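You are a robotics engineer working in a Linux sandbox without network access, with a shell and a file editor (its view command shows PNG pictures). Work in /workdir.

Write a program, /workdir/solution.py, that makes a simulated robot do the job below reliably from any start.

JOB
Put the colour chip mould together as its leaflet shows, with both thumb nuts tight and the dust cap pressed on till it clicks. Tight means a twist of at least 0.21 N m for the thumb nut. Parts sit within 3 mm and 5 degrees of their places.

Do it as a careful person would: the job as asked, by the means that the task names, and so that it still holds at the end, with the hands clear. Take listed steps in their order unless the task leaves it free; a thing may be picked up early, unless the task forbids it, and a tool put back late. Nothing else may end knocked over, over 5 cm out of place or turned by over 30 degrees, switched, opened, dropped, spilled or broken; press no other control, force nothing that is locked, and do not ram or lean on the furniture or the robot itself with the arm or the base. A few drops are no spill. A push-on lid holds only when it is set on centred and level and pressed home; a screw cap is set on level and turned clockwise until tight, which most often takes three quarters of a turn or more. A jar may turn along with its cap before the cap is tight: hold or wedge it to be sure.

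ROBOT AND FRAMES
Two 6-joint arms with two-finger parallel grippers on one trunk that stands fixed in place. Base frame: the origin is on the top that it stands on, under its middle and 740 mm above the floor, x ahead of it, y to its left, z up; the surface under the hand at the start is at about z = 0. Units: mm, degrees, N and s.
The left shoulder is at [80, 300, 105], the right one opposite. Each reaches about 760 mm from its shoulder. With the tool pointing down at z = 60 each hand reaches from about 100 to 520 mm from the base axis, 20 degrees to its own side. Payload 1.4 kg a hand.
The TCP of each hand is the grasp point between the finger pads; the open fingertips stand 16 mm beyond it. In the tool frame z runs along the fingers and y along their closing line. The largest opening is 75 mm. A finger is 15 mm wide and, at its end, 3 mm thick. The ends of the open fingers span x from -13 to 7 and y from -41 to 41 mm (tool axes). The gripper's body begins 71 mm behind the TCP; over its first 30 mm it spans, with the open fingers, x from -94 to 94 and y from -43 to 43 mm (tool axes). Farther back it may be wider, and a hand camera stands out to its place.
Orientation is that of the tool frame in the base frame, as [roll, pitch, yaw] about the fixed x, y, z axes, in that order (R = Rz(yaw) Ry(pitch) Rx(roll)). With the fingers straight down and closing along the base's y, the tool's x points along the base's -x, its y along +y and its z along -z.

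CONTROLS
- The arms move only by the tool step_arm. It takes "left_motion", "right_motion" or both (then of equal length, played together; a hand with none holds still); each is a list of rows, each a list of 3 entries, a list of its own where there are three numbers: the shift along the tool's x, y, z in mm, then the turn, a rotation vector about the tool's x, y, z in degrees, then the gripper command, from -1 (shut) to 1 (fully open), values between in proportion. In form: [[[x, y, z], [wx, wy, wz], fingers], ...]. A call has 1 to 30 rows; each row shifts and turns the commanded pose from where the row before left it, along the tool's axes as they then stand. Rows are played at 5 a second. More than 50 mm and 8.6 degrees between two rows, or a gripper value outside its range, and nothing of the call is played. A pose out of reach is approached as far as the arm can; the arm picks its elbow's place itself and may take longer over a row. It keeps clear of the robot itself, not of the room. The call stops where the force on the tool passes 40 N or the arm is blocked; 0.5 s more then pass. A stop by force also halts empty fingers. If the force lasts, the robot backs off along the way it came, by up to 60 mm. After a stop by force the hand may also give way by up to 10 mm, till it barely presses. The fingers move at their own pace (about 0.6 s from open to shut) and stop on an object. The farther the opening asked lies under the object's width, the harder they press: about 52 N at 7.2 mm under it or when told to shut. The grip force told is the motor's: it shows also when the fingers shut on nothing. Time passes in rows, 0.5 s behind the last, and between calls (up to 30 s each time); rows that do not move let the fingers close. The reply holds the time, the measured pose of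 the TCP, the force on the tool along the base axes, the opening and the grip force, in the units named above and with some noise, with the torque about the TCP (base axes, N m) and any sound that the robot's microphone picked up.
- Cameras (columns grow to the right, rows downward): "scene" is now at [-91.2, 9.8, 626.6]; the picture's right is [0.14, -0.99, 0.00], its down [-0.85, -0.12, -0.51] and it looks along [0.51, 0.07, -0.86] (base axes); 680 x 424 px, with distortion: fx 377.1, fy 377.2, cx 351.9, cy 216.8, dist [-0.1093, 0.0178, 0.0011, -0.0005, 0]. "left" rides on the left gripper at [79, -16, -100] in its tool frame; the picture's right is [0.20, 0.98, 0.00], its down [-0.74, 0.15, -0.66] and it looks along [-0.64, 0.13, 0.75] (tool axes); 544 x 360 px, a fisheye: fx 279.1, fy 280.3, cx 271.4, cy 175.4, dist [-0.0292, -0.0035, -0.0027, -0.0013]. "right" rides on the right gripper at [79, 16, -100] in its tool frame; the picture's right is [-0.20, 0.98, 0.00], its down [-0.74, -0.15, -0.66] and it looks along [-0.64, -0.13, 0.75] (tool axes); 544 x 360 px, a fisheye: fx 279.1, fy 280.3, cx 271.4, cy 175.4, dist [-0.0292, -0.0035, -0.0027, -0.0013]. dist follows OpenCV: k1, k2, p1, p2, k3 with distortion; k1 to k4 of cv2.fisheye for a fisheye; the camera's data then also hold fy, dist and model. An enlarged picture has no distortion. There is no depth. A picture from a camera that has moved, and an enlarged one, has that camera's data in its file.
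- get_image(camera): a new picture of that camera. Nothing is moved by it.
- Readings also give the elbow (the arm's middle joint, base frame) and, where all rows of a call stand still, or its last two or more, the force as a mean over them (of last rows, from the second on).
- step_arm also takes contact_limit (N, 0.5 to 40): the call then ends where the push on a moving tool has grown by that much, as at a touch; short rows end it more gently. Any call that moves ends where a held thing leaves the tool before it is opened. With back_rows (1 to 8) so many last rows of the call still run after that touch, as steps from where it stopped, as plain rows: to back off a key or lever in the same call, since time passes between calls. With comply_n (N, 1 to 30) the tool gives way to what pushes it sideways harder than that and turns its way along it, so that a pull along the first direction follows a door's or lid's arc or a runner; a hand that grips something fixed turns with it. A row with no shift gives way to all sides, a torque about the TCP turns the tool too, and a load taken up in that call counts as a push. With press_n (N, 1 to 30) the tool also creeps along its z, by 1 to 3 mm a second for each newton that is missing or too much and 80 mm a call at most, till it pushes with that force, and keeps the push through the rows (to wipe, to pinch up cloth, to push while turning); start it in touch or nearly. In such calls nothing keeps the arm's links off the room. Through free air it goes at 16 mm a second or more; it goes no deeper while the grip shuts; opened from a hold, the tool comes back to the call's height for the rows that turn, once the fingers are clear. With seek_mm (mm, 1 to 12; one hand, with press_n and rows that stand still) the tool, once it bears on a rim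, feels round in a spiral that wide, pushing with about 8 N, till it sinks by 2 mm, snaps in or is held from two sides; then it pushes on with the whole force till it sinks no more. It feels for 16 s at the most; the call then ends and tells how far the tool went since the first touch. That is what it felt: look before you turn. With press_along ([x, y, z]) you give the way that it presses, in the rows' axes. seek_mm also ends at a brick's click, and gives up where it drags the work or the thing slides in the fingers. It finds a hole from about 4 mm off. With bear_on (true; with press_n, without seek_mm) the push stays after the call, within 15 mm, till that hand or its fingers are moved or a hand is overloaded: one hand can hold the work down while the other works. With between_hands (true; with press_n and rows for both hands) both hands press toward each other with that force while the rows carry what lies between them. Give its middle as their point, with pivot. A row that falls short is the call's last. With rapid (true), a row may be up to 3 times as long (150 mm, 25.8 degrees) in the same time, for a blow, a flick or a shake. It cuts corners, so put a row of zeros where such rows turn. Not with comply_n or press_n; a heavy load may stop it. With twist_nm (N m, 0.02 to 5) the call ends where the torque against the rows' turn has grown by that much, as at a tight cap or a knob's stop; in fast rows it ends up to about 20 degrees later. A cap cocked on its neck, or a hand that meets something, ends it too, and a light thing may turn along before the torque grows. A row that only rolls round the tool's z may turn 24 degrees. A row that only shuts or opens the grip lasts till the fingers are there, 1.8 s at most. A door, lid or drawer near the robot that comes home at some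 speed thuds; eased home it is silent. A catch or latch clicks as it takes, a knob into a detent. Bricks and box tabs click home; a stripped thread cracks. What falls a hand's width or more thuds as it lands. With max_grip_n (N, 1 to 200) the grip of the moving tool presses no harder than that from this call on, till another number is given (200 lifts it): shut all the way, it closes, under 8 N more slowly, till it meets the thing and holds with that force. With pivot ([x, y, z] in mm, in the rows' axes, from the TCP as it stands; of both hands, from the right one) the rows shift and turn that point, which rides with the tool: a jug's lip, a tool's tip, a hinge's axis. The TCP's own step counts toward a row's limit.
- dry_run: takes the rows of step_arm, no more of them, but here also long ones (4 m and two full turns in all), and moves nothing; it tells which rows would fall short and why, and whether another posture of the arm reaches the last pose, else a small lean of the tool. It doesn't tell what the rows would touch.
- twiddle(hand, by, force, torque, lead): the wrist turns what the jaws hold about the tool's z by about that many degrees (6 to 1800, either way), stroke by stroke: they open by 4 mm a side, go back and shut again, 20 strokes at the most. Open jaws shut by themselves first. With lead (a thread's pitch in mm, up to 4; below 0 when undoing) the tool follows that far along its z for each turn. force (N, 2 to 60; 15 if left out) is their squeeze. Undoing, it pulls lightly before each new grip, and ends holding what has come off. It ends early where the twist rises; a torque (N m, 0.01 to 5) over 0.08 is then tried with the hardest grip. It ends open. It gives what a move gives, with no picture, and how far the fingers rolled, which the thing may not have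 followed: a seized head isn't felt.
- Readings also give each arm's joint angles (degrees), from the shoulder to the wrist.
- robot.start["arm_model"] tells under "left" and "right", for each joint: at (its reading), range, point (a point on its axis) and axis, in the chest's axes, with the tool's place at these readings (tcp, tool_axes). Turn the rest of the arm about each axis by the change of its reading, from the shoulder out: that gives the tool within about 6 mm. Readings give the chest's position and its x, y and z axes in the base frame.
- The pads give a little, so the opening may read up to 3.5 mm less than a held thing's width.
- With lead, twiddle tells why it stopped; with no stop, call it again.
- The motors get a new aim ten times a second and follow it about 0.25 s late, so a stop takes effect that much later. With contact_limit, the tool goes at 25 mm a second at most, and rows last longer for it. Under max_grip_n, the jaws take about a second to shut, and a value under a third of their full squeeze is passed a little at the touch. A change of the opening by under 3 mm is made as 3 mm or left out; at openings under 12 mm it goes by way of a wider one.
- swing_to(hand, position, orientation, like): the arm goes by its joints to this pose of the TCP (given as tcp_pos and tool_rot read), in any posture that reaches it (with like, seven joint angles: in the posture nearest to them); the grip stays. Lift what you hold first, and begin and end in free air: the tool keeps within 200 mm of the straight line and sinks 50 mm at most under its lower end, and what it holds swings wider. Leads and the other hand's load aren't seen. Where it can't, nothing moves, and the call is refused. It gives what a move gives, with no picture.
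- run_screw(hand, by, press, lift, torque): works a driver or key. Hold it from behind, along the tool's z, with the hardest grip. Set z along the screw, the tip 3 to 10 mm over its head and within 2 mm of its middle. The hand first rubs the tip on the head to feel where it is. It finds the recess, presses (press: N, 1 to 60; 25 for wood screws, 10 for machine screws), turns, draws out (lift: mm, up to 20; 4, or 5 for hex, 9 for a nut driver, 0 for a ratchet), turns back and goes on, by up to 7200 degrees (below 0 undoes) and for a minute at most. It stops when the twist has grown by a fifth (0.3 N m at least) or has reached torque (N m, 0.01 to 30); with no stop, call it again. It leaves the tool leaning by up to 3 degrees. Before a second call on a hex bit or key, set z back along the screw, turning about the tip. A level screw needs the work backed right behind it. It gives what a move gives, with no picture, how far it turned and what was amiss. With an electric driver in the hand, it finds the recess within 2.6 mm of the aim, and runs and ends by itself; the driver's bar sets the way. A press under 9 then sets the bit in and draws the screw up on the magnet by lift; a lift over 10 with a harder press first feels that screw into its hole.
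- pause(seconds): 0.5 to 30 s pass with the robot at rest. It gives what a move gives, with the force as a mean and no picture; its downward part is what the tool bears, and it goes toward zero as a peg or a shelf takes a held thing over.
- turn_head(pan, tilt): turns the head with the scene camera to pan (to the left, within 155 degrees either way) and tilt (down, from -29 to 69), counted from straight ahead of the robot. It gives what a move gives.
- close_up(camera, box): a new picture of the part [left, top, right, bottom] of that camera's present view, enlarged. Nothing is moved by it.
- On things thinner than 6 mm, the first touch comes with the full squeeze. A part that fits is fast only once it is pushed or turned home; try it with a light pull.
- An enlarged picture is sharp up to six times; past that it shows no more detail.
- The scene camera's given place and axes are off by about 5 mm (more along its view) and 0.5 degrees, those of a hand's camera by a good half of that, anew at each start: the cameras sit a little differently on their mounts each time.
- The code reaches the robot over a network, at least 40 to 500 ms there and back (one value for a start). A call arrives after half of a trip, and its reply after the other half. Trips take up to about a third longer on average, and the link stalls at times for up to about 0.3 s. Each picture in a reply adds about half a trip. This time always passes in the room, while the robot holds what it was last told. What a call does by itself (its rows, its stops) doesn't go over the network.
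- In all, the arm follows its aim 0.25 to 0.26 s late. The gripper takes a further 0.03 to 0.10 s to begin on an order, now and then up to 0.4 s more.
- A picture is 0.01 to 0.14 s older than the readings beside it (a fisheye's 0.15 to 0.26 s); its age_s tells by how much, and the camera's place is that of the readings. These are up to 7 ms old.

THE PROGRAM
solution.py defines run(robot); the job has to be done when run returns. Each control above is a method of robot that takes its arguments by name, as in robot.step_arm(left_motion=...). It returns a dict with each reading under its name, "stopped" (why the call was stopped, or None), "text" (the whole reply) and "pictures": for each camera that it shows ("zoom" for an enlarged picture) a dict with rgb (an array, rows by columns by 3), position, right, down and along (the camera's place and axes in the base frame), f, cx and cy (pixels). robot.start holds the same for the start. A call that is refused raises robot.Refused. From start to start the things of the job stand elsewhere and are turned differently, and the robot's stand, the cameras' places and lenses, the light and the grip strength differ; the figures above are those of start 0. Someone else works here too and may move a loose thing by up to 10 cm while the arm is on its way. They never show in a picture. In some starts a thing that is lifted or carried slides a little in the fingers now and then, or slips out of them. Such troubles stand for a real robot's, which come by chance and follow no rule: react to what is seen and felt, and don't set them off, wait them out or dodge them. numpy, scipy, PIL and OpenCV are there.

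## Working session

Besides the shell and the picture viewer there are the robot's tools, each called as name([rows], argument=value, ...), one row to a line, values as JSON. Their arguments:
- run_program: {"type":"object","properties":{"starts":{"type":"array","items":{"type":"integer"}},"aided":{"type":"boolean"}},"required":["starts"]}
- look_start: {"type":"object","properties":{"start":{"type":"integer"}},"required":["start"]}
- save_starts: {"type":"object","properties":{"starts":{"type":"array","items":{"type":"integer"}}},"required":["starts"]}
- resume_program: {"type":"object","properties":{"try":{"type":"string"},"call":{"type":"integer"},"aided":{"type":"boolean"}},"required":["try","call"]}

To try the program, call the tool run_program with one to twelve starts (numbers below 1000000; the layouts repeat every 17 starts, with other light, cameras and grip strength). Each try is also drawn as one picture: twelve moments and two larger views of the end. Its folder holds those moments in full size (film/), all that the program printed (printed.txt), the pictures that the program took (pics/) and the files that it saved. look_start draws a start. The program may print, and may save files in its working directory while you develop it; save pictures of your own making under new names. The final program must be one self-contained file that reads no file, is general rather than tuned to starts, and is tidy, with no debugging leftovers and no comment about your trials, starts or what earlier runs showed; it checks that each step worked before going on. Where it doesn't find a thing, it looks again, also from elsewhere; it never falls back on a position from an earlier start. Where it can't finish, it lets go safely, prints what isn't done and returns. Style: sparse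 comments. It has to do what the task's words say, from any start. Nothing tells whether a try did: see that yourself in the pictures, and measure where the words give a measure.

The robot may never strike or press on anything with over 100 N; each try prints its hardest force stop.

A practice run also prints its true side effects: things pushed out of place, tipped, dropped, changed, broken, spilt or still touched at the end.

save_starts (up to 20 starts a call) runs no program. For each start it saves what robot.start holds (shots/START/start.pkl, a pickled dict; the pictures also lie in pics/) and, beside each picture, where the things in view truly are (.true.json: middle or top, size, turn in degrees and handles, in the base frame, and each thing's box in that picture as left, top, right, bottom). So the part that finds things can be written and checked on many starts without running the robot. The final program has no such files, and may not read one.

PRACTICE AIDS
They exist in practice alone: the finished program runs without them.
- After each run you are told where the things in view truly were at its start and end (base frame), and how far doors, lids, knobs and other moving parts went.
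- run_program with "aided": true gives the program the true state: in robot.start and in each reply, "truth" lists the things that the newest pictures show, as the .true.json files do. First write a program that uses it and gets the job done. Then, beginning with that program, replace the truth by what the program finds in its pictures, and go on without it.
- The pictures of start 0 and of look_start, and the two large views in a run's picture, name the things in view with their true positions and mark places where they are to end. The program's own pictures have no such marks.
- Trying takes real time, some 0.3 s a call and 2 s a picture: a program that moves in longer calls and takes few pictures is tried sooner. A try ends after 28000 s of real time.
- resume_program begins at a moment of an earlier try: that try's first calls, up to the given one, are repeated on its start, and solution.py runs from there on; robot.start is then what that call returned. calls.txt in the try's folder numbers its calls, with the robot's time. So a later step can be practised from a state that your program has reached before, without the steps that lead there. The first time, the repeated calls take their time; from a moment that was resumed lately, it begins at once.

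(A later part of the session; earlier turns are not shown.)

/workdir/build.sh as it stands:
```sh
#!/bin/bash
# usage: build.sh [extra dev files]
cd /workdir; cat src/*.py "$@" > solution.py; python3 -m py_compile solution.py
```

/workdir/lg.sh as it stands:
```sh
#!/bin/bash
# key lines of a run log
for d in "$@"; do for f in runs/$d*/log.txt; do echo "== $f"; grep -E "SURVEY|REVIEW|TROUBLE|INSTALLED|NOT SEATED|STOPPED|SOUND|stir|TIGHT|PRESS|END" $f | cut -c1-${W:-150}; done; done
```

```bash
cd /workdir; grep -n "blocked" runs/028_start56/log.txt | cut -c1-250; n=$(grep -n "blocked" runs/028_start56/log.txt | head -1 | cut -d: -f1); sed -n "$((n-22)),$((n+32))p" runs/028_start56/log.txt | cut -c1-190
```

```text
408: 1534   STOPPED stopped in row 2 (right hand): the arm was blocked (hand on something outside); the commanded pose is now the measured one
409: 1534 TROUBLE the right arm was stopped: stopped in row 2 (right hand): the arm was blocked (hand on something outside); the commanded pose is now the measured one call 481 in ['install', 'take', 'go', 'reach', 'trace', 'follow']
 1467 plan thumb nut right cost 19.1 from [ 214.6 -174.9   28.9] z [ 1.4 -0.2 -9.9] to [249.2 -64.   85.9] z [ 0.9  1.  -9.9] seat 1 [39, 39]
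 1469   grip right 39 -> 39.4 0.0
 1470   go [ 214.6 -174.7   63.9] miss [-0.1 -0.2  3.9] [0.  0.3 0.3] lag [0. 0. 0.]
 1472   go [ 214.6 -174.8   48.9] miss [ 0.2 -0.2  1.2] [0.1 0.2 0.1] lag [-0.2  0.1 -2.9]
 1474   o150 thumb nut score 0.70 seen 152 sur 1 d [-0.1  0.1  0.8] [-0.2 -0.1 -0. ] at [ 216.7 -175.1   17.9] TRUE [ 213 -179   17] t0 y-178.0
 1477   go [ 215.  -174.9   32.8] miss [-0.5  0.6  0.1] [0.  0.4 0. ] lag [ 0.4  0.4 -3.5]
 1478   go [ 215.  -174.9   28.8] miss [-0.7  0.2 -0. ] [0.  0.4 0. ] lag [ 0.4  0.4 -3.5]
 1481   grip right 0 -> 26.7 60.5
 1484   STOPPED stopped in row 5 (right hand): the held thing left the tool; the commanded pose is now the measured one
 1484 TROUBLE the right arm was stopped: stopped in row 5 (right hand): the held thing left the tool; the commanded pose is now the measured one call 463 in ['install', 'take', 'go', 'reach'
 1485   grip right 0 -> 0.0 40.6
 1487 plan thumb nut right cost 25.0 from [158.7 -67.4  25.8] z [ -0.4   0.1 -10. ] to [248.7 -61.9  88.9] z [ 2.5 -0.6 -9.7] seat 1 [39, 39]
 1491   grip right 52.2 -> 52.0 0.0
 1493   o151 thumb nut score 0.76 seen 151 sur 0 d [ 0.1  0.7 -0.5] [-0.3  1.2 -0.1] at [160.1 -66.9  10.4] TRUE [155 -70  10] t7 y-94.0
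 1494   o152 polish thumb nut 0.76 [160.1 -66.9  10.4] axis [-2.   0.4  9.8] TRUE [155 -70  10] t7 y-94.0
 1495   o153 thumb nut score 0.75 seen 150 sur 0 d [ 0.1 -0.  -0.3] [0.1 0.  0. ] at [160.1 -66.9  10.4] TRUE [155 -70  10] t7 y-94.0
 1502 plan thumb nut right cost 24.4 from [159.2 -66.7  25.2] z [ -0.5   0.1 -10. ] to [248.7 -61.9  88.9] z [ 2.5 -0.6 -9.7] seat 1 [39, 39]
 1504   grip right 39 -> 39.0 0.1
 1505   go [159.2 -66.7  60.2] miss [ 0.6 -1.2  1.4] [-0.  -0.5  0.3] lag [0. 0. 0.]
 1506   go [159.2 -66.7  44.7] miss [ 0.3 -0.9  1. ] [-0.  -0.4  0.2] lag [0. 0. 0.]
 1508   o154 thumb nut score 0.62 seen 153 sur 7 d [ 0.7  0.2 -0.2] [0.4 0.8 0.4] at [160.8 -66.7  10.1] TRUE [155 -70  10] t7 y-94.0
 1522   go [160.  -66.7  29. ] miss [0.3 0.1 4.2] [ 0.2 -0.6 -0.1] lag [ -2.1   0.6 -12.3]
 1534   STOPPED stopped in row 2 (right hand): the arm was blocked (hand on something outside); the commanded pose is now the measured one
 1534 TROUBLE the right arm was stopped: stopped in row 2 (right hand): the arm was blocked (hand on something outside); the commanded pose is now the measured one call 481 in ['install', 't
 1535   grip right 49.0 -> 49.0 0.0
 1538 plan thumb nut right cost 24.1 from [158.6 -66.3  21.8] z [ 0.8 -1.1 -9.9] to [250.5 -62.4  86.1] z [ 1.2 -0.3 -9.9] seat 1 [39, 39]
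 1542   grip right 52.2 -> 52.0 0.1
 1544   o155 thumb nut score 0.64 seen 156 sur 2 d [ 0.7 -0.7 -0.4] [ 2.7 -0.2  0.6] at [161.4 -67.5   9.5] TRUE [156 -70  10] t7 y-94.0
 1545   o156 polish thumb nut 0.64 [161.4 -67.5   9.5] axis [-1.9 -0.1  9.8] TRUE [156 -70  10] t7 y-94.0
 1546   o157 thumb nut score 0.64 seen 156 sur 0 d [ 0.7  0.1 -1.1] [ 0.1 -0.1  0. ] at [161.5 -67.5   9.5] TRUE [156 -70  10] t7 y-94.0
 1547   o158 polish thumb nut 0.62 [161.   -1.2  20.1] axis [8.5 0.  5.2] TRUE [156 -70  10] t7 y-94.0
 1551 plan thumb nut right cost 23.8 from [156.5 -69.2  23.5] z [ 3.   0.9 -9.5] to [248.9 -64.3  88.9] z [ 0.9  1.  -9.9] seat 1 [39, 39]
 1553   grip right 39 -> 39.0 0.1
 1555   go [154.7 -66.4  58.3] miss [ 0.6  0.3 -1.8] [0.1 0.3 0.1] lag [-1.2 -2.1  3.6]
 1556   go [155.5 -67.6  42.6] miss [-0.6  0.   0.3] [0.5 0.1 0.1] lag [-1.2 -2.1  3.6]
 1558   o159 thumb nut score 0.68 seen 154 sur 26 d [1.1 1.  0.1] [0.2 1.9 0. ] at [162.5 -66.6   9.5] TRUE [156 -70  10] t7 y-94.0
 1560   go [157.7 -68.5  27.8] miss [ 0.   0.4 -0.6] [ 0.5 -0.6 -0.1] lag [-1.2 -2.1  3.6]
 1574   go [157.9 -68.8  23.8] miss [-0.1  0.7  1. ] [ 0.5 -0.5 -0. ] lag [-0.7 -4.5  0.8]
 1579   grip right 0 -> 26.5 59.6
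 1584   go [156.  -65.6  69.7] miss [-0.6 -0.  -0.1] [ 0.2 -0.1  0.1] lag [-1.5 -1.2  5.6]
 1585   o160 thumb nut score 0.82 seen 127 sur 2 d [ 0.7 -0.  -0.4] [-0.4  1.6 -0. ] at [161.  -64.7  53.8] TRUE [154 -68  54] t6 y-95.0
 1585   held [-0.  -0.3 16. ] axis [ -9.5  -0.5 -56.5]
 1596   o161 thumb nut score 0.86 seen 128 sur 1 d [ 0.7  0.4 -0.8] [-0.2  0.2  0. ] at [251.9 -62.3 111. ] TRUE [247 -66 112] t1 y-83.0
 1596   held [-0.2 -0.4 16.3] axis [ -9.7  -0.5 -56.5]
 1597   o162 top plate score 0.93 seen 626 sur 4 d [-1.9  1.5  0.4] [0.4 0.3 0.1] at [248.9  19.4  51.4] TRUE [245  16  51] t0 y-90.0
 1597   o163 bolster score 0.90 seen 483 sur 4 d [-0.5 -0.9  0.5] [ 0.1 -0.1 -0. ] at [249.9  17.1  30.5] TRUE [245  15  42] t0 y-90.0
 1603   go [247.9 -64.4 107.9] miss [-0.  -0.1 -0.6] [-0.   0.1  0.2] lag [-2.7 -1.7  4.5]
 1604   o164 thumb nut score 0.79 seen 128 sur 0 d [ 0.4  0.3 -0.4] [ 0.1 -0.1 -0. ] at [251.  -63.3  91.1] TRUE [245 -66  92] t1 y-83.0
 1604   held [-0.2 -0.4 16.2] axis [ -9.6  -0.4 -56.5]
 1605   o165 top plate score 0.92 seen 354 sur 3 d [0.1 0.5 0. ] [0.2 0.2 0. ] at [250.1  18.9  51. ] TRUE [245  16  51] t0 y-90.0
 1605   o166 bolster score 0.83 seen 248 sur 3 d [-0.4 -0.3 -0. ] [0.  0.1 0.1] at [249.7  17.6  29.9] TRUE [245  15  42] t0 y-90.0
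 1608   go [248.1 -64.3 104.8] miss [ 0.2 -0.3  0.2] [0.1 0.1 0. ] lag [-2.7 -1.7  4.5]
 1611   go [248.1 -64.2 103.3] miss [-0.  -0.7 -0.2] [0. 0. 0.] lag [-2.6 -0.7  5. ]
 1611   height 13.2 off [ 0.7 -0. ] F [0.2, -1.0, -0.4]
 1613   height 6.4 off [-0.9  0.4] F [0.3, -0.4, 0.2]
```

```bash
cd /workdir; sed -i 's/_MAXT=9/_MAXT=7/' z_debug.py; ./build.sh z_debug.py
```

```text
(no output)
```

run_program(starts=[69,70,71,74,75,77,78,80], aided=true)

```text
start 69: the program ran to its end; ended at 2096 s after 1171 calls; force stops 0; side effects: none; picture: runs/030_start69/film.png
truly, at the start (base frame, mm): mould bolster middle [245.0, -35.0, 42.0], turned -90.0 degrees; cavity insert middle [107.0, 52.0, 13.0], turned 94.0 degrees; guide pin middle [413.0, 312.0, 7.0], turned 1.0 degrees; core pin middle [446.0, 185.0, 23.0], turned 66.0 degrees; cavity insert middle [322.0, 119.0, 21.0], turned 153.0 degrees; guide pin middle [456.0, 151.0, 29.0], turned 101.0 degrees; core pin middle [483.0, 234.0, 5.0], turned 90.0 degrees; runner block middle [189.0, 270.0, 21.0], turned -165.0 degrees; top plate middle [390.0, -55.0, 23.0], turned -90.0 degrees; sprue bush middle [444.0, 112.0, 25.0], turned -137.0 degrees; locating ring middle [171.0, -207.0, 14.0], turned 16.0 degrees; dust cap middle [166.0, -146.0, 16.0], turned 124.0 degrees; thumb nut middle [247.0, -267.0, 17.0], turned 45.0 degrees; thumb nut middle [338.0, -249.0, 17.0], turned -87.0 degrees; orange t-shirt middle [353.0, 414.0, 32.0], its own corners (two of the hem, then the upper outer ends) [[393.0, 367.0, 2.0], [353.0, 431.0, 1.0], [372.0, 525.0, 7.0], [422.0, 445.0, 13.0]], the middle of its top edge [374.0, 534.0, 4.0], 18% lying open; folded orange t-shirt middle [281.0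, -478.0, 31.0], turned -89.0 degrees
truly, at the end (base frame, mm): mould bolster middle [245.0, -35.0, 42.0], turned -90.0 degrees; cavity insert middle [245.0, -63.0, 31.0], turned -90.0 degrees; guide pin middle [229.0, -93.0, 39.0], turned -44.0 degrees; core pin middle [234.0, 2.0, 43.0], turned 62.0 degrees; cavity insert middle [245.0, -7.0, 31.0], turned 90.0 degrees; guide pin middle [261.0, 23.0, 39.0], turned 51.0 degrees; core pin middle [256.0, -73.0, 42.0], turned -119.0 degrees; top plate middle [245.0, -36.0, 51.0], turned -90.0 degrees; sprue bush middle [245.0, -36.0, 61.0], turned -153.0 degrees; locating ring middle [245.0, -37.0, 63.0], turned -174.0 degrees; dust cap middle [245.0, -36.0, 78.0], turned 50.0 degrees; thumb nut middle [245.0, -115.0, 67.0], turned 11.0 degrees; thumb nut middle [246.0, 45.0, 67.0], turned -9.0 degrees; orange t-shirt middle [353.0, 414.0, 32.0], its own corners (two of the hem, then the upper outer ends) [[393.0, 367.0, 2.0], [353.0, 431.0, 1.0], [372.0, 525.0, 7.0], [422.0, 445.0, 13.0]], the middle of its top edge [374.0, 534.0, 4.0], 18% lying open; folded orange t-shirt middle [281.0, -478.0, 31.0], turned -89.0 degrees; folded orange t-shirt middle [279.0, -486.0, 10.0], turned -91.0 degrees
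The mould is together, its nuts are tight and the cap has clicked.

start 70: the program ran to its end; ended at 1611 s after 965 calls; force stops 0; side effects: none; picture: runs/030_start70/film.png
truly, at the start (base frame, mm): mould bolster middle [245.0, 115.0, 42.0], turned -90.0 degrees; cavity insert middle [87.0, 110.0, 13.0], turned 114.0 degrees; guide pin middle [452.0, 297.0, 29.0], turned -168.0 degrees; core pin middle [472.0, 335.0, 15.0], turned -9.0 degrees; guide pin middle [431.0, 390.0, 29.0], turned -164.0 degrees; core pin middle [444.0, 161.0, 23.0], turned 126.0 degrees; runner block middle [273.0, 337.0, 21.0], turned -54.0 degrees; top plate middle [390.0, 95.0, 23.0], turned -90.0 degrees; sprue bush middle [175.0, -83.0, 25.0], turned 0.0 degrees; locating ring middle [330.0, -89.0, 14.0], turned -10.0 degrees; dust cap middle [301.0, -162.0, 16.0], turned 113.0 degrees; thumb nut middle [156.0, 27.0, 10.0], turned 110.0 degrees; thumb nut middle [474.0, -150.0, 12.0], turned -78.0 degrees; folded orange t-shirt middle [281.0, -328.0, 31.0], turned -89.0 degrees; folded orange t-shirt middle [279.0, -336.0, 10.0], turned -91.0 degrees; blue kit board middle [315.0, 115.0, 12.0], turned -90.0 degrees
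truly, at the end (base frame, mm): mould bolster middle [245.0, 115.0, 42.0], turned -90.0 degrees; cavity insert middle [245.0, 144.0, 31.0], turned 90.0 degrees; guide pin middle [261.0, 173.0, 39.0], turned 110.0 degrees; core pin middle [234.0, 152.0, 43.0], turned -57.0 degrees; cavity insert middle [245.0, 87.0, 31.0], turned -90.0 degrees; guide pin middle [229.0, 57.0, 39.0], turned 135.0 degrees; core pin middle [256.0, 78.0, 42.0], turned 118.0 degrees; runner block middle [245.0, 115.0, 31.0], turned -90.0 degrees; top plate middle [245.0, 115.0, 51.0], turned -90.0 degrees; locating ring middle [245.0, 114.0, 63.0], turned -2.0 degrees; dust cap middle [245.0, 114.0, 78.0], turned 143.0 degrees; thumb nut middle [245.0, 35.0, 67.0], turned 93.0 degrees; thumb nut middle [245.0, 195.0, 67.0], turned 93.0 degrees; folded orange t-shirt middle [281.0, -328.0, 31.0], turned -89.0 degrees; folded orange t-shirt middle [279.0, -336.0, 10.0], turned -91.0 degrees; orange t-shirt middle [353.0, 564.0, 32.0], its own corners (two of the hem, then the upper outer ends) [[393.0, 517.0, 2.0], [353.0, 581.0, 1.0], [372.0, 675.0, 7.0], [422.0, 595.0, 13.0]], the middle of its top edge [374.0, 684.0, 4.0], 19% lying open
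The mould is together, its nuts are tight and the cap has clicked.

start 71: the program crashed; ended at 1456 s after 912 calls; force stops 2, the hardest at 43 N; side effects: none; picture: runs/030_start71/film.png
truly, at the start (base frame, mm): mould bolster middle [146.0, 131.0, 40.0], turned -87.0 degrees; cavity insert middle [256.0, 157.0, 21.0], turned 105.0 degrees; guide pin middle [447.0, 168.0, 29.0], turned 105.0 degrees; core pin middle [448.0, 246.0, 23.0], turned -121.0 degrees; cavity insert middle [154.0, 288.0, 19.0], turned -31.0 degrees; guide pin middle [451.0, 139.0, 29.0], turned -62.0 degrees; core pin middle [486.0, -138.0, 12.0], turned -46.0 degrees; runner block middle [335.0, 312.0, 21.0], turned -177.0 degrees; top plate middle [390.0, -5.0, 23.0], turned -90.0 degrees; sprue bush middle [384.0, -264.0, 25.0], turned -136.0 degrees; locating ring middle [321.0, -260.0, 14.0], turned -174.0 degrees; dust cap middle [157.0, -280.0, 13.0], turned 10.0 degrees; thumb nut middle [461.0, -230.0, 17.0], turned 57.0 degrees; thumb nut middle [231.0, -268.0, 17.0], turned -32.0 degrees; orange t-shirt middle [353.0, 464.0, 32.0], its own corners (two of the hem, then the upper outer ends) [[393.0, 417.0, 2.0], [353.0, 481.0, 1.0], [372.0, 575.0, 7.0], [422.0, 495.0, 13.0]], the middle of its top edge [374.0, 584.0, 4.0], 19% lying open; folded orange t-shirt middle [281.0, -428.0, 31.0], turned -89.0 degrees
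truly, at the end (base frame, mm): mould bolster middle [140.0, 130.0, 39.0], turned -85.0 degrees; cavity insert middle [138.0, 159.0, 28.0], turned 95.0 degrees; guide pin middle [130.0, 71.0, 35.0], turned 67.0 degrees; core pin middle [153.0, 94.0, 42.0], turned -119.0 degrees; cavity insert middle [144.0, 102.0, 29.0], turned -85.0 degrees; guide pin middle [151.0, 189.0, 38.0], turned -141.0 degrees; core pin middle [125.0, 167.0, 38.0], turned 37.0 degrees; runner block middle [141.0, 130.0, 28.0], turned 95.0 degrees; top plate middle [152.0, 131.0, 72.0], turned -88.0 degrees; sprue bush middle [384.0, -264.0, 25.0], turned -136.0 degrees; locating ring middle [321.0, -260.0, 14.0], turned -174.0 degrees; dust cap middle [157.0, -280.0, 13.0], turned 10.0 degrees; thumb nut middle [461.0, -230.0, 17.0], turned 57.0 degrees; thumb nut middle [231.0, -268.0, 17.0], turned -32.0 degrees; mould leaflet middle [590.0, 15.0, 133.0], turned -90.0 degrees; folded orange t-shirt middle [281.0, -428.0, 31.0], turned -89.0 degrees
too many troubles

start 74: the program crashed; ended at 1163 s after 793 calls; force stops 0; side effects: none; picture: runs/030_start74/film.png
truly, at the start (base frame, mm): mould bolster middle [245.0, -185.0, 42.0], turned -90.0 degrees; cavity insert middle [323.0, 9.0, 21.0], turned -9.0 degrees; guide pin middle [428.0, 121.0, 29.0], turned 162.0 degrees; core pin middle [473.0, 46.0, 15.0], turned -2.0 degrees; cavity insert middle [353.0, 81.0, 21.0], turned -127.0 degrees; guide pin middle [444.0, -248.0, 29.0], turned -80.0 degrees; core pin middle [437.0, -78.0, 23.0], turned -14.0 degrees; runner block middle [104.0, 14.0, 13.0], turned 148.0 degrees; top plate middle [390.0, -205.0, 23.0], turned -90.0 degrees; sprue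 bush middle [270.0, -446.0, 25.0], turned 142.0 degrees; locating ring middle [402.0, -409.0, 14.0], turned 85.0 degrees; dust cap middle [337.0, -468.0, 16.0], turned 25.0 degrees; thumb nut middle [179.0, -409.0, 17.0], turned 160.0 degrees; thumb nut middle [166.0, -358.0, 17.0], turned 135.0 degrees; orange t-shirt middle [353.0, 264.0, 32.0], its own corners (two of the hem, then the upper outer ends) [[393.0, 217.0, 2.0], [353.0, 281.0, 1.0], [372.0, 375.0, 7.0], [422.0, 295.0, 13.0]], the middle of its top edge [374.0, 384.0, 4.0], 19% lying open; folded orange t-shirt middle [281.0, -628.0, 31.0], turned -89.0 degrees
truly, at the end (base frame, mm): mould bolster middle [245.0, -185.0, 42.0], turned -90.0 degrees; cavity insert middle [245.0, -156.0, 31.0], turned 90.0 degrees; guide pin middle [261.0, -127.0, 39.0], turned 114.0 degrees; core pin middle [234.0, -147.0, 43.0], turned -28.0 degrees; cavity insert middle [245.0, -213.0, 31.0], turned -91.0 degrees; guide pin middle [229.0, -243.0, 39.0], turned 4.0 degrees; runner block middle [245.0, -184.0, 31.0], turned -90.0 degrees; top plate middle [245.0, -185.0, 51.0], turned -90.0 degrees; sprue bush middle [270.0, -446.0, 25.0], turned 142.0 degrees; locating ring middle [402.0, -409.0, 14.0], turned 85.0 degrees; dust cap middle [337.0, -468.0, 16.0], turned 26.0 degrees; thumb nut middle [245.0, -105.0, 74.0], turned 172.0 degrees; thumb nut middle [166.0, -358.0, 17.0], turned 135.0 degrees; folded orange t-shirt middle [281.0, -628.0, 31.0], turned -89.0 degrees; folded orange t-shirt middle [279.0, -636.0, 10.0], turned -91.0 degrees; blue kit board middle [315.0, -185.0, 12.0], turned -90.0 degrees
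truly, parts that move: air compressor power switch turns from 0 (shut) to 50 (open) degrees: -0 at the start, -0 to -0 on the way, -0 at the end
too many troubles

start 75: the program ran to its end; ended at 2012 s after 1282 calls; force stops 0; side effects: none; picture: runs/030_start75/film.png
truly, at the start (base frame, mm): mould bolster middle [245.0, -85.0, 42.0], turned -90.0 degrees; cavity insert middle [80.0, -52.0, 13.0], turned 140.0 degrees; guide pin middle [444.0, -30.0, 29.0], turned 99.0 degrees; core pin middle [457.0, 148.0, 23.0], turned 41.0 degrees; cavity insert middle [152.0, 22.0, 18.0], turned 46.0 degrees; guide pin middle [486.0, 175.0, 6.0], turned -90.0 degrees; core pin middle [473.0, -178.0, 15.0], turned -80.0 degrees; runner block middle [264.0, 154.0, 21.0], turned -73.0 degrees; top plate middle [390.0, -105.0, 23.0], turned -90.0 degrees; sprue bush middle [454.0, -234.0, 25.0], turned -95.0 degrees; locating ring middle [259.0, -372.0, 14.0], turned 79.0 degrees; thumb nut middle [453.0, -421.0, 14.0], turned 178.0 degrees; thumb nut middle [174.0, -153.0, 17.0], turned -55.0 degrees; orange t-shirt middle [353.0, 364.0, 32.0], its own corners (two of the hem, then the upper outer ends) [[393.0, 317.0, 2.0], [353.0, 381.0, 1.0], [372.0, 475.0, 7.0], [422.0, 395.0, 13.0]], the middle of its top edge [374.0, 484.0, 4.0], 19% lying open; blue kit board middle [315.0, -85.0, 12.0], turned -90.0 degrees; mould leaflet middle [590.0, -102.0, 133.0], turned -90.0 degrees
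truly, at the end (base frame, mm): mould bolster middle [244.0, -85.0, 42.0], turned -90.0 degrees; cavity insert middle [245.0, -114.0, 31.0], turned -90.0 degrees; guide pin middle [228.0, -143.0, 39.0], turned 167.0 degrees; core pin middle [234.0, -48.0, 42.0], turned 49.0 degrees; cavity insert middle [244.0, -58.0, 31.0], turned 90.0 degrees; guide pin middle [261.0, -28.0, 39.0], turned 30.0 degrees; core pin middle [255.0, -122.0, 42.0], turned -96.0 degrees; runner block middle [245.0, -86.0, 31.0], turned -90.0 degrees; top plate middle [244.0, -86.0, 51.0], turned 90.0 degrees; locating ring middle [244.0, -86.0, 63.0], turned 93.0 degrees; dust cap middle [244.0, -86.0, 78.0], turned 136.0 degrees; thumb nut middle [245.0, -5.0, 67.0], turned 104.0 degrees; thumb nut middle [244.0, -165.0, 67.0], turned 152.0 degrees; orange t-shirt middle [353.0, 364.0, 32.0], its own corners (two of the hem, then the upper outer ends) [[393.0, 317.0, 2.0], [353.0, 381.0, 1.0], [372.0, 475.0, 7.0], [422.0, 395.0, 13.0]], the middle of its top edge [374.0, 484.0, 4.0], 19% lying open; folded orange t-shirt middle [281.0, -528.0, 31.0], turned -89.0 degrees; folded orange t-shirt middle [279.0, -536.0, 10.0], turned -91.0 degrees
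The mould is together, its nuts are tight and the cap has clicked.

start 77: the program ran to its end; ended at 1593 s after 859 calls; force stops 0; side effects: none; picture: runs/030_start77/film.png
truly, at the start (base frame, mm): mould bolster middle [245.0, -85.0, 42.0], turned -90.0 degrees; cavity insert middle [185.0, 115.0, 21.0], turned 137.0 degrees; guide pin middle [451.0, 115.0, 29.0], turned 145.0 degrees; core pin middle [445.0, 0.0, 23.0], turned 109.0 degrees; cavity insert middle [150.0, -26.0, 18.0], turned 108.0 degrees; guide pin middle [458.0, 73.0, 29.0], turned 30.0 degrees; core pin middle [423.0, 185.0, 23.0], turned 126.0 degrees; runner block middle [199.0, 261.0, 10.0], turned -35.0 degrees; top plate middle [390.0, -105.0, 23.0], turned -90.0 degrees; sprue bush middle [201.0, -363.0, 25.0], turned 179.0 degrees; locating ring middle [158.0, -165.0, 12.0], turned -88.0 degrees; dust cap middle [382.0, -380.0, 16.0], turned -8.0 degrees; thumb nut middle [179.0, -224.0, 17.0], turned 79.0 degrees; thumb nut middle [156.0, -316.0, 10.0], turned -63.0 degrees; orange t-shirt middle [353.0, 364.0, 32.0], its own corners (two of the hem, then the upper outer ends) [[393.0, 317.0, 2.0], [353.0, 381.0, 1.0], [372.0, 475.0, 7.0], [422.0, 395.0, 13.0]], the middle of its top edge [374.0, 484.0, 4.0], 19% lying open; blue kit board middle [315.0, -85.0, 12.0], turned -90.0 degrees
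truly, at the end (base frame, mm): mould bolster middle [245.0, -84.0, 42.0], turned -90.0 degrees; cavity insert middle [245.0, -56.0, 31.0], turned 90.0 degrees; guide pin middle [261.0, -26.0, 39.0], turned 96.0 degrees; core pin middle [255.0, -121.0, 42.0], turned 139.0 degrees; cavity insert middle [245.0, -112.0, 31.0], turned -90.0 degrees; guide pin middle [229.0, -142.0, 39.0], turned -8.0 degrees; core pin middle [234.0, -47.0, 43.0], turned 128.0 degrees; runner block middle [244.0, -84.0, 31.0], turned 90.0 degrees; top plate middle [245.0, -85.0, 51.0], turned -90.0 degrees; locating ring middle [245.0, -84.0, 63.0], turned 67.0 degrees; dust cap middle [245.0, -84.0, 78.0], turned 29.0 degrees; thumb nut middle [244.0, -164.0, 67.0], turned -123.0 degrees; thumb nut middle [245.0, -4.0, 67.0], turned -175.0 degrees; orange t-shirt middle [353.0, 364.0, 32.0], its own corners (two of the hem, then the upper outer ends) [[393.0, 317.0, 2.0], [353.0, 381.0, 1.0], [372.0, 475.0, 7.0], [422.0, 395.0, 13.0]], the middle of its top edge [374.0, 484.0, 4.0], 19% lying open; folded orange t-shirt middle [281.0, -528.0, 31.0], turned -89.0 degrees; folded orange t-shirt middle [279.0, -536.0, 10.0], turned -91.0 degrees
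The mould is together, its nuts are tight and the cap has clicked.

start 78: the program crashed; ended at 1519 s after 817 calls; force stops 0; side effects: none; picture: runs/030_start78/film.png
truly, at the start (base frame, mm): mould bolster middle [244.0, 28.0, 42.0], turned -90.0 degrees; cavity insert middle [151.0, 335.0, 18.0], turned 133.0 degrees; guide pin middle [487.0, 268.0, 6.0], turned 95.0 degrees; core pin middle [168.0, -35.0, 23.0], turned 71.0 degrees; cavity insert middle [332.0, 288.0, 21.0], turned -166.0 degrees; guide pin middle [473.0, 300.0, 21.0], turned 126.0 degrees; core pin middle [187.0, -64.0, 23.0], turned 18.0 degrees; runner block middle [280.0, 257.0, 21.0], turned 16.0 degrees; top plate middle [389.0, 7.0, 23.0], turned -90.0 degrees; sprue bush middle [435.0, -119.0, 25.0], turned 166.0 degrees; locating ring middle [356.0, -234.0, 14.0], turned 8.0 degrees; dust cap middle [195.0, -217.0, 16.0], turned -108.0 degrees; thumb nut middle [446.0, -164.0, 17.0], turned -103.0 degrees; thumb nut middle [289.0, -241.0, 17.0], turned -34.0 degrees; orange t-shirt middle [353.0, 464.0, 32.0], its own corners (two of the hem, then the upper outer ends) [[393.0, 417.0, 2.0], [353.0, 481.0, 1.0], [372.0, 575.0, 7.0], [422.0, 495.0, 13.0]], the middle of its top edge [374.0, 584.0, 4.0], 19% lying open; folded orange t-shirt middle [281.0, -428.0, 31.0], turned -89.0 degrees
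truly, at the end (base frame, mm): mould bolster middle [244.0, 28.0, 42.0], turned -90.0 degrees; cavity insert middle [244.0, 0.0, 31.0], turned -90.0 degrees; guide pin middle [487.0, 268.0, 6.0], turned 95.0 degrees; core pin middle [233.0, 65.0, 43.0], turned 128.0 degrees; cavity insert middle [244.0, 56.0, 31.0], turned 90.0 degrees; guide pin middle [260.0, 86.0, 39.0], turned 34.0 degrees; core pin middle [255.0, -9.0, 43.0], turned -13.0 degrees; runner block middle [244.0, 28.0, 31.0], turned -90.0 degrees; top plate middle [389.0, 7.0, 23.0], turned -90.0 degrees; dust cap middle [195.0, -217.0, 16.0], turned -108.0 degrees; thumb nut middle [289.0, -241.0, 17.0], turned -34.0 degrees; orange t-shirt middle [353.0, 464.0, 32.0], its own corners (two of the hem, then the upper outer ends) [[393.0, 417.0, 2.0], [353.0, 481.0, 1.0], [372.0, 575.0, 7.0], [422.0, 495.0, 13.0]], the middle of its top edge [374.0, 584.0, 4.0], 19% lying open; blue kit board middle [314.0, 28.0, 12.0], turned -90.0 degrees; air compressor power switch middle [615.0, 666.0, 43.0], turned to -0.0 degrees (shut 0.0, open 50.0)
truly, parts that move: air compressor power switch turns from 0 (shut) to 50 (open) degrees: -0 at the start, -0 to -0 on the way, -0 at the end
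too many troubles

start 80: the program crashed; ended at 1162 s after 859 calls; force stops 0; side effects: none; picture: runs/030_start80/film.png
truly, at the start (base frame, mm): mould bolster middle [245.0, 15.0, 42.0], turned -90.0 degrees; cavity insert middle [190.0, 209.0, 21.0], turned 89.0 degrees; guide pin middle [427.0, 290.0, 29.0], turned 134.0 degrees; core pin middle [480.0, 254.0, 5.0], turned 90.0 degrees; cavity insert middle [158.0, 318.0, 19.0], turned 171.0 degrees; guide pin middle [473.0, 307.0, 21.0], turned -180.0 degrees; core pin middle [449.0, 51.0, 23.0], turned 0.0 degrees; runner block middle [264.0, 282.0, 21.0], turned 27.0 degrees; top plate middle [390.0, -5.0, 23.0], turned -90.0 degrees; sprue bush middle [167.0, -193.0, 25.0], turned 7.0 degrees; locating ring middle [437.0, -226.0, 14.0], turned -5.0 degrees; dust cap middle [380.0, -216.0, 16.0], turned -173.0 degrees; thumb nut middle [173.0, -112.0, 17.0], turned -58.0 degrees; thumb nut middle [275.0, -263.0, 17.0], turned -54.0 degrees; orange t-shirt middle [353.0, 464.0, 32.0], its own corners (two of the hem, then the upper outer ends) [[393.0, 417.0, 2.0], [353.0, 481.0, 1.0], [372.0, 575.0, 7.0], [422.0, 495.0, 13.0]], the middle of its top edge [374.0, 584.0, 4.0], 19% lying open; folded orange t-shirt middle [281.0, -428.0, 31.0], turned -89.0 degrees
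truly, at the end (base frame, mm): mould bolster middle [245.0, 15.0, 42.0], turned -90.0 degrees; cavity insert middle [245.0, 43.0, 31.0], turned 90.0 degrees; guide pin middle [427.0, 290.0, 29.0], turned 134.0 degrees; core pin middle [195.0, -209.0, 13.0], turned 74.0 degrees; cavity insert middle [245.0, -13.0, 31.0], turned -90.0 degrees; guide pin middle [473.0, 307.0, 21.0], turned -180.0 degrees; core pin middle [234.0, 52.0, 43.0], turned 16.0 degrees; runner block middle [245.0, 15.0, 31.0], turned 90.0 degrees; top plate middle [390.0, -5.0, 23.0], turned -90.0 degrees; sprue bush middle [167.0, -193.0, 25.0], turned 7.0 degrees; locating ring middle [437.0, -226.0, 14.0], turned -5.0 degrees; dust cap middle [380.0, -216.0, 16.0], turned -173.0 degrees; thumb nut middle [173.0, -112.0, 17.0], turned -58.0 degrees; thumb nut middle [272.0, -251.0, 17.0], turned -64.0 degrees; blue kit board middle [315.0, 15.0, 12.0], turned -90.0 degrees; orange t-shirt middle [353.0, 464.0, 32.0], its own corners (two of the hem, then the upper outer ends) [[393.0, 417.0, 2.0], [353.0, 481.0, 1.0], [372.0, 575.0, 7.0], [422.0, 495.0, 13.0]], the middle of its top edge [374.0, 584.0, 4.0], 19% lying open
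too many troubles
```

```bash
cd /workdir; W=210 ./lg.sh 030_start71 030_start74 030_start78 030_start80
```

```text
== runs/030_start71/log.txt
  514 SURVEY missing [] off [12.4  6.9 -0.2]
  657   STOPPED stopped in row 15 (left hand): the held thing left the tool; the commanded pose is now the measured one
  657 TROUBLE the left arm was stopped: stopped in row 15 (left hand): the held thing left the tool; the commanded pose is now the measured one call 110 in ['install', 'insert', 'travel', 'reach', 'trace', 'fol
  894   stir 3.5
  908 INSTALLED runner block [-0.  -0.1 -0.  -0.  -0.  -0.2] clock 322.0 call 220
  965   STOPPED stopped in row 30 (left hand): the held thing left the tool; the commanded pose is now the measured one
  965 TROUBLE the left arm was stopped: stopped in row 30 (left hand): the held thing left the tool; the commanded pose is now the measured one call 246 in ['install', 'put_down', 'travel', 'reach', 'trace', 'f
 1174 INSTALLED cavity insert [-0.2 -0.3  0.  -0.   0.   0. ] clock 514.5 call 337
 1336   stir 2
 1347   stir 2
 1357   stir 2
 1399   stir 2
 1410   stir 2
 1422   stir 2
 1443 INSTALLED cavity insert [-0.   0.1  0.   0.  -0.  -0.3] clock 690.6 call 453
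 1500   stir 3.5
 1526   stir 3.5
 1560 INSTALLED core pin [  -0.1   -0.1   -0.    -0.    -0.  -105. ] clock 767.3 call 506
 2001 INSTALLED core pin [  0.    0.1   0.   -0.    0.  105. ] clock 1017.8 call 627
 2081 INSTALLED guide pin [  -0.1   -0.5    0.    -0.    -0.  -165. ] clock 1071.8 call 663
 2186 INSTALLED guide pin [  0.3   0.8  -0.    0.    0.  105. ] clock 1136.8 call 703
 2211 REVIEW [True, True, True, True, True, True, True]
 2308 TROUBLE the bolster is not where it was call 756 in ['install', 'confirm', 'sight_mould']
 2563   stir 3.5
 2579   stir 3.5
 2609 TROUBLE the left arm does not get to its goal call 829 in ['install', 'insert', 'go', 'reach']
 2642   STOPPED stopped in row 2 (left hand): the force on the tool passed its limit at 43 N (the readings are from after the stop); the commanded pose is now the measured one
 2642 TROUBLE the left arm was stopped: stopped in row 2 (left hand): the force on the tool passed its limit at 43 N (the readings are from after the stop); the commanded pose is now the measured one call 840 i
 2672   STOPPED stopped in row 3 (left hand): the force on the tool passed its limit at 41 N (the readings are from after the stop); the commanded pose is now the measured one
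 2672 TROUBLE the left arm was stopped: stopped in row 3 (left hand): the force on the tool passed its limit at 41 N (the readings are from after the stop); the commanded pose is now the measured one call 851 i
 2714 TROUBLE the top plate is not where it was call 871 in ['install', 'approach', 'inspect']
 2796 END too many troubles cpu 499
== runs/030_start74/log.txt
  666 SURVEY missing ['thumb nut'] off [-2.4  3.7  0. ]
  800 INSTALLED runner block [ 0.1 -0.1  0.   0.   0.  -0.1] clock 190.2 call 111
  882 INSTALLED cavity insert [ 0.2 -0.2  0.   0.  -0.   0.1] clock 247.4 call 147
  946 INSTALLED cavity insert [-0.4  0.  -0.  -0.  -0.  -0.1] clock 298.8 call 180
 1000   stir 3.5
 1016 INSTALLED core pin [  0.   0.  -0.   0.  -0. -60.] clock 353.8 call 214
 1076 INSTALLED core pin [-0.2  0.1 -0.   0.   0.   0. ] clock 408.3 call 251
 1140 INSTALLED guide pin [ 0.4 -0.2  0.   0.   0.  15. ] clock 467.0 call 287
 1202 INSTALLED guide pin [  0.3   0.1   0.   -0.    0.  -60. ] clock 522.7 call 324
 1217 REVIEW [True, True, True, True, True, True, True]
 1276   stir 3.5
 1300 INSTALLED top plate [ 0.1  0.3 -0.  -0.  -0.   0.3] clock 598.7 call 368
 1310 TROUBLE the thumb nut is not where it was call 374 in ['install', 'approach', 'inspect']
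 1373 TROUBLE the thumb nut is not where it was call 407 in ['install', 'approach', 'inspect']
 1586 INSTALLED thumb nut [  0.2  -0.2  -0.1   0.    0.  135. ] clock 785.3 call 499
 1601 TROUBLE the thumb nut is not where it was call 502 in ['install', 'approach', 'inspect']
 1769 TROUBLE the thumb nut is not where it was call 553 in ['install', 'approach']
 1912 TROUBLE the thumb nut is not where it was call 605 in ['install', 'approach']
 2069 TROUBLE the thumb nut is not where it was call 688 in ['install', 'approach', 'inspect']
 2197 TROUBLE the thumb nut is not where it was call 739 in ['install', 'approach']
 2329 END too many troubles cpu 531
== runs/030_start78/log.txt
  842 SURVEY missing ['cavity insert'] off [ 5.8 -6.3  0. ]
  958 INSTALLED runner block [ 0.  -0.3  0.  -0.   0.  -0. ] clock 221.2 call 121
 1021 INSTALLED cavity insert [-0.3  0.2  0.   0.   0.   0.1] clock 274.5 call 156
 1262 INSTALLED cavity insert [-0.1  0.1  0.  -0.   0.   0.3] clock 482.6 call 287
 1330 INSTALLED core pin [-0.2 -0.1  0.   0.  -0.  45. ] clock 535.6 call 322
 1400 INSTALLED core pin [  -0.6    0.2    0.    -0.    -0.  -120. ] clock 589.8 call 359
 1466 INSTALLED guide pin [ 0.3  0.2 -0.   0.  -0.  15. ] clock 639.9 call 390
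 1491 TROUBLE the guide pin is not where it was call 399 in ['install', 'take']
 1914 TROUBLE the guide pin is not where it was call 490 in ['install', 'approach', 'inspect']
 2062 TROUBLE the guide pin is not where it was call 531 in ['install', 'approach', 'inspect']
 2209 TROUBLE the guide pin is not where it was call 572 in ['install', 'approach', 'inspect']
 2354 TROUBLE the guide pin is not where it was call 613 in ['install', 'take']
 2643 TROUBLE the guide pin is not where it was call 693 in ['install', 'approach', 'inspect']
 2937 TROUBLE the guide pin is not where it was call 777 in ['install', 'approach', 'inspect']
 3058 END too many troubles cpu 896
== runs/030_start80/log.txt
  665 SURVEY missing [] off [9.3 3.6 0. ] FALSE guide pin [ 455.9 -163.2   36.6]
  801   stir 3.5
  827   stir 3.5
  857 INSTALLED runner block [   0.2   -0.4   -0.    -0.    -0.  -179.9] clock 260.2 call 147
  922   stir 3.5
  940 INSTALLED cavity insert [-1.2  0.2  0.   0.  -0.  -0.2] clock 327.2 call 191
 1041   STOPPED stopped in row 5 (left hand): the held thing left the tool; the commanded pose is now the measured one
 1041 TROUBLE the left arm was stopped: stopped in row 5 (left hand): the held thing left the tool; the commanded pose is now the measured one call 243 in ['install', 'take', 'go', 'reach', 'trace', 'follow']
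 1132 INSTALLED cavity insert [-0.3 -0.3  0.   0.  -0.  -0. ] clock 492.1 call 297
 1206 INSTALLED core pin [ -0.2   0.1  -0.   -0.   -0.  105. ] clock 553.1 call 334
 1360 TROUBLE the core pin is not where it was call 403 in ['install', 'approach', 'inspect']
 1460 TROUBLE the core pin is not where it was call 453 in ['install', 'take']
 1577 TROUBLE the core pin is not where it was call 506 in ['install', 'take']
 1724 TROUBLE the core pin is not where it was call 623 in ['install', 'approach', 'inspect']
 1860 TROUBLE the core pin is not where it was call 740 in ['install', 'approach', 'inspect']
 2019 TROUBLE the core pin is not where it was call 800 in ['install', 'approach', 'inspect']
 2157 END too many troubles cpu 420
```

```bash
cd /workdir; W=210 ./lg.sh 030_start69 030_start70 030_start75 030_start77 | grep -v INSTALLED
```

```text
== runs/030_start69/log.txt
  864 SURVEY missing [] off [ 5.1  2.1 -0. ]
 1039   stir 3.5
 1664   STOPPED stopped in row 5 (left hand): the held thing left the tool; the commanded pose is now the measured one
 1664 TROUBLE the left arm was stopped: stopped in row 5 (left hand): the held thing left the tool; the commanded pose is now the measured one call 454 in ['install', 'put_down', 'travel', 'reach', 'trace', 'fo
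 1888   stir 3.5
 1918   stir 3.5
 1960 REVIEW [True, True, True, True, True, True, True]
 2077   STOPPED stopped in row 3 (right hand): the held thing left the tool; the commanded pose is now the measured one
 2077 TROUBLE the right arm was stopped: stopped in row 3 (right hand): the held thing left the tool; the commanded pose is now the measured one call 604 in ['install', 'insert', 'travel', 'reach', 'trace', 'fo
 2147   stir 3.5
 3119 TIGHT right 100 turned 2271 [0.06, 0.08, 0.13, 0.14, 0.12, 0.27, 0.23, 0.14, 0.22, 0.33, 0.32, 0.4, 0.4, 0.46]
 3182 TIGHT left 100 turned 2167 [-0.05, -0.03, 0.01, 0.09, 0.27, 0.32, 0.37, 0.35, 0.35, 0.27, 0.23, 0.18, 0.38, 0.43]
 3229 TIGHT right 100 turned 2304 [0.0, -0.02, 0.02, 0.02, 0.01, -0.04, 0.01, 0.02, 0.05, 0.39, 0.28, 0.19, 0.09, 0.44]
 3270   STOPPED stopped in row 9 (left hand): the held thing left the tool; the commanded pose is now the measured one
 3270 TROUBLE the left arm was stopped: stopped in row 9 (left hand): the held thing left the tool; the commanded pose is now the measured one call 942 in ['install', 'insert', 'travel', 'reach', 'trace', 'foll
 3396   STOPPED stopped in row 5 (left hand): the held thing left the tool; the commanded pose is now the measured one
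 3396 TROUBLE the left arm was stopped: stopped in row 5 (left hand): the held thing left the tool; the commanded pose is now the measured one call 998 in ['install', 'take', 'go', 'reach', 'trace', 'follow']
 3735   SOUND heard: snap [-1.0, 0.6, 11.6]
 3740 PRESS True [ 0.3 -0.4 18.3]
 3740 END None cpu 542 clock 1948.9 calls 1164
== runs/030_start70/log.txt
  862 SURVEY missing ['cavity insert'] off [ 6.1 -1.7  0. ]
 1255   stir 3.5
 1557 REVIEW [True, True, True, True, True, True, True]
 2718 TIGHT left 100 turned 2245 [-0.01, 0.03, 0.05, 0.1, 0.06, 0.11, 0.06, 0.14, 0.21, 0.28, 0.33, 0.33, 0.39, 0.45]
 2774 TIGHT left 100 turned 2151 [0.0, 0.01, 0.03, 0.01, 0.01, -0.04, -0.07, 0.2, 0.28, 0.33, 0.36, 0.38, 0.38, 0.43]
 2802 TIGHT left 100 turned 2253 [0.38, 0.38, 0.43, 0.01, 0.01, 0.01, 0.0, -0.01, -0.02, 0.0, -0.01, 0.02, -0.05, 0.45]
 2875   stir 2
 2886   stir 2
 2901   stir 2
 3094   SOUND heard: snap [1.1, 2.7, 13.1]
 3100 PRESS True [ 0.1  0.3 17.8]
 3100 END None cpu 397 clock 1596.3 calls 958
== runs/030_start75/log.txt
  687 SURVEY missing ['dust cap'] off [ 6.9 -1.7 -0. ] FALSE guide pin [482.7 169.6  18.2]
  888   STOPPED stopped in row 5 (right hand): the held thing left the tool; the commanded pose is now the measured one
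  888 TROUBLE the right arm was stopped: stopped in row 5 (right hand): the held thing left the tool; the commanded pose is now the measured one call 175 in ['install', 'put_down', 'travel', 'reach', 'trace', '
  952   STOPPED stopped in row 5 (left hand): the held thing left the tool; the commanded pose is now the measured one
  952 TROUBLE the left arm was stopped: stopped in row 5 (left hand): the held thing left the tool; the commanded pose is now the measured one call 204 in ['install', 'take', 'go', 'reach', 'trace', 'follow']
 1003   STOPPED stopped in row 5 (right hand): the held thing left the tool; the commanded pose is now the measured one
 1003 TROUBLE the right arm was stopped: stopped in row 5 (right hand): the held thing left the tool; the commanded pose is now the measured one call 234 in ['install', 'take', 'go', 'reach', 'trace', 'follow']
 1003   STOPPED stopped in row 1 (right hand): the held thing left the tool; the commanded pose is now the measured one
 1070   stir 3.5
 1208   stir 3.5
 1530   STOPPED stopped in row 2 (left hand): the held thing left the tool; the commanded pose is now the measured one
 1530 TROUBLE the left arm was stopped: stopped in row 2 (left hand): the held thing left the tool; the commanded pose is now the measured one call 516 in ['install', 'take', 'go', 'reach', 'trace', 'follow']
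 1788 REVIEW [True, True, True, True, True, True, True]
 1822   STOPPED stopped in row 5 (right hand): the held thing left the tool; the commanded pose is now the measured one
 1822 TROUBLE the right arm was stopped: stopped in row 5 (right hand): the held thing left the tool; the commanded pose is now the measured one call 632 in ['install', 'take', 'go', 'reach', 'trace', 'follow']
 1960   stir 3.5
 1999   stir 3.5
 3110 TIGHT right 100 turned 2210 [0.0, -0.01, -0.02, -0.01, 0.04, 0.02, 0.0, 0.06, 0.13, 0.21, 0.29, 0.37, 0.39, 0.49]
 3173 TIGHT right 100 turned 2197 [0.14, 0.14, 0.14, 0.2, 0.17, 0.24, 0.29, 0.27, 0.34, 0.33, 0.4, 0.4, 0.41, 0.45]
 3192 TIGHT right 100 turned 2218 [0.4, 0.41, 0.45, 0.04, -0.01, 0.02, -0.02, 0.03, 0.0, 0.03, 0.04, 0.03, 0.1, 0.46]
 3236   stir 3.5
 3259   stir 3.5
 3268   stir 2
 3280   stir 2
 3289   stir 2
 3301   stir 2
 3310   stir 2
 3543   SOUND heard: snap [0.9, -0.2, 21.2]
 3548 PRESS True [ 0.1  0.3 17.3]
 3548 END None cpu 453 clock 1928.4 calls 1275
== runs/030_start77/log.txt
  665 SURVEY missing [] off [3.9 2.2 0. ]
 1347 REVIEW [True, True, True, True, True, True, True]
 2396 TIGHT right 100 turned 2280 [0.06, 0.1, 0.12, 0.13, 0.16, 0.18, 0.2, 0.26, 0.29, 0.33, 0.37, 0.35, 0.35, 0.47]
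 2449 TIGHT right 100 turned 2143 [0.0, 0.0, -0.02, -0.03, -0.04, 0.01, 0.05, -0.03, -0.06, 0.22, 0.35, 0.38, 0.38, 0.49]
 2474 TIGHT right 100 turned 2289 [0.35, 0.38, 0.38, 0.49, 0.02, -0.07, 0.0, 0.0, -0.01, -0.02, -0.02, 0.0, -0.05, 0.44]
 2541   stir 2
 2553   stir 2
 2569   stir 2
 2581   stir 2
 2793   SOUND heard: snap [-0.9, -4.2, 18.0]
 2800 PRESS True [-0.5 -0.3 18.1]
 2800 END None cpu 313 clock 693.0 calls 852
```

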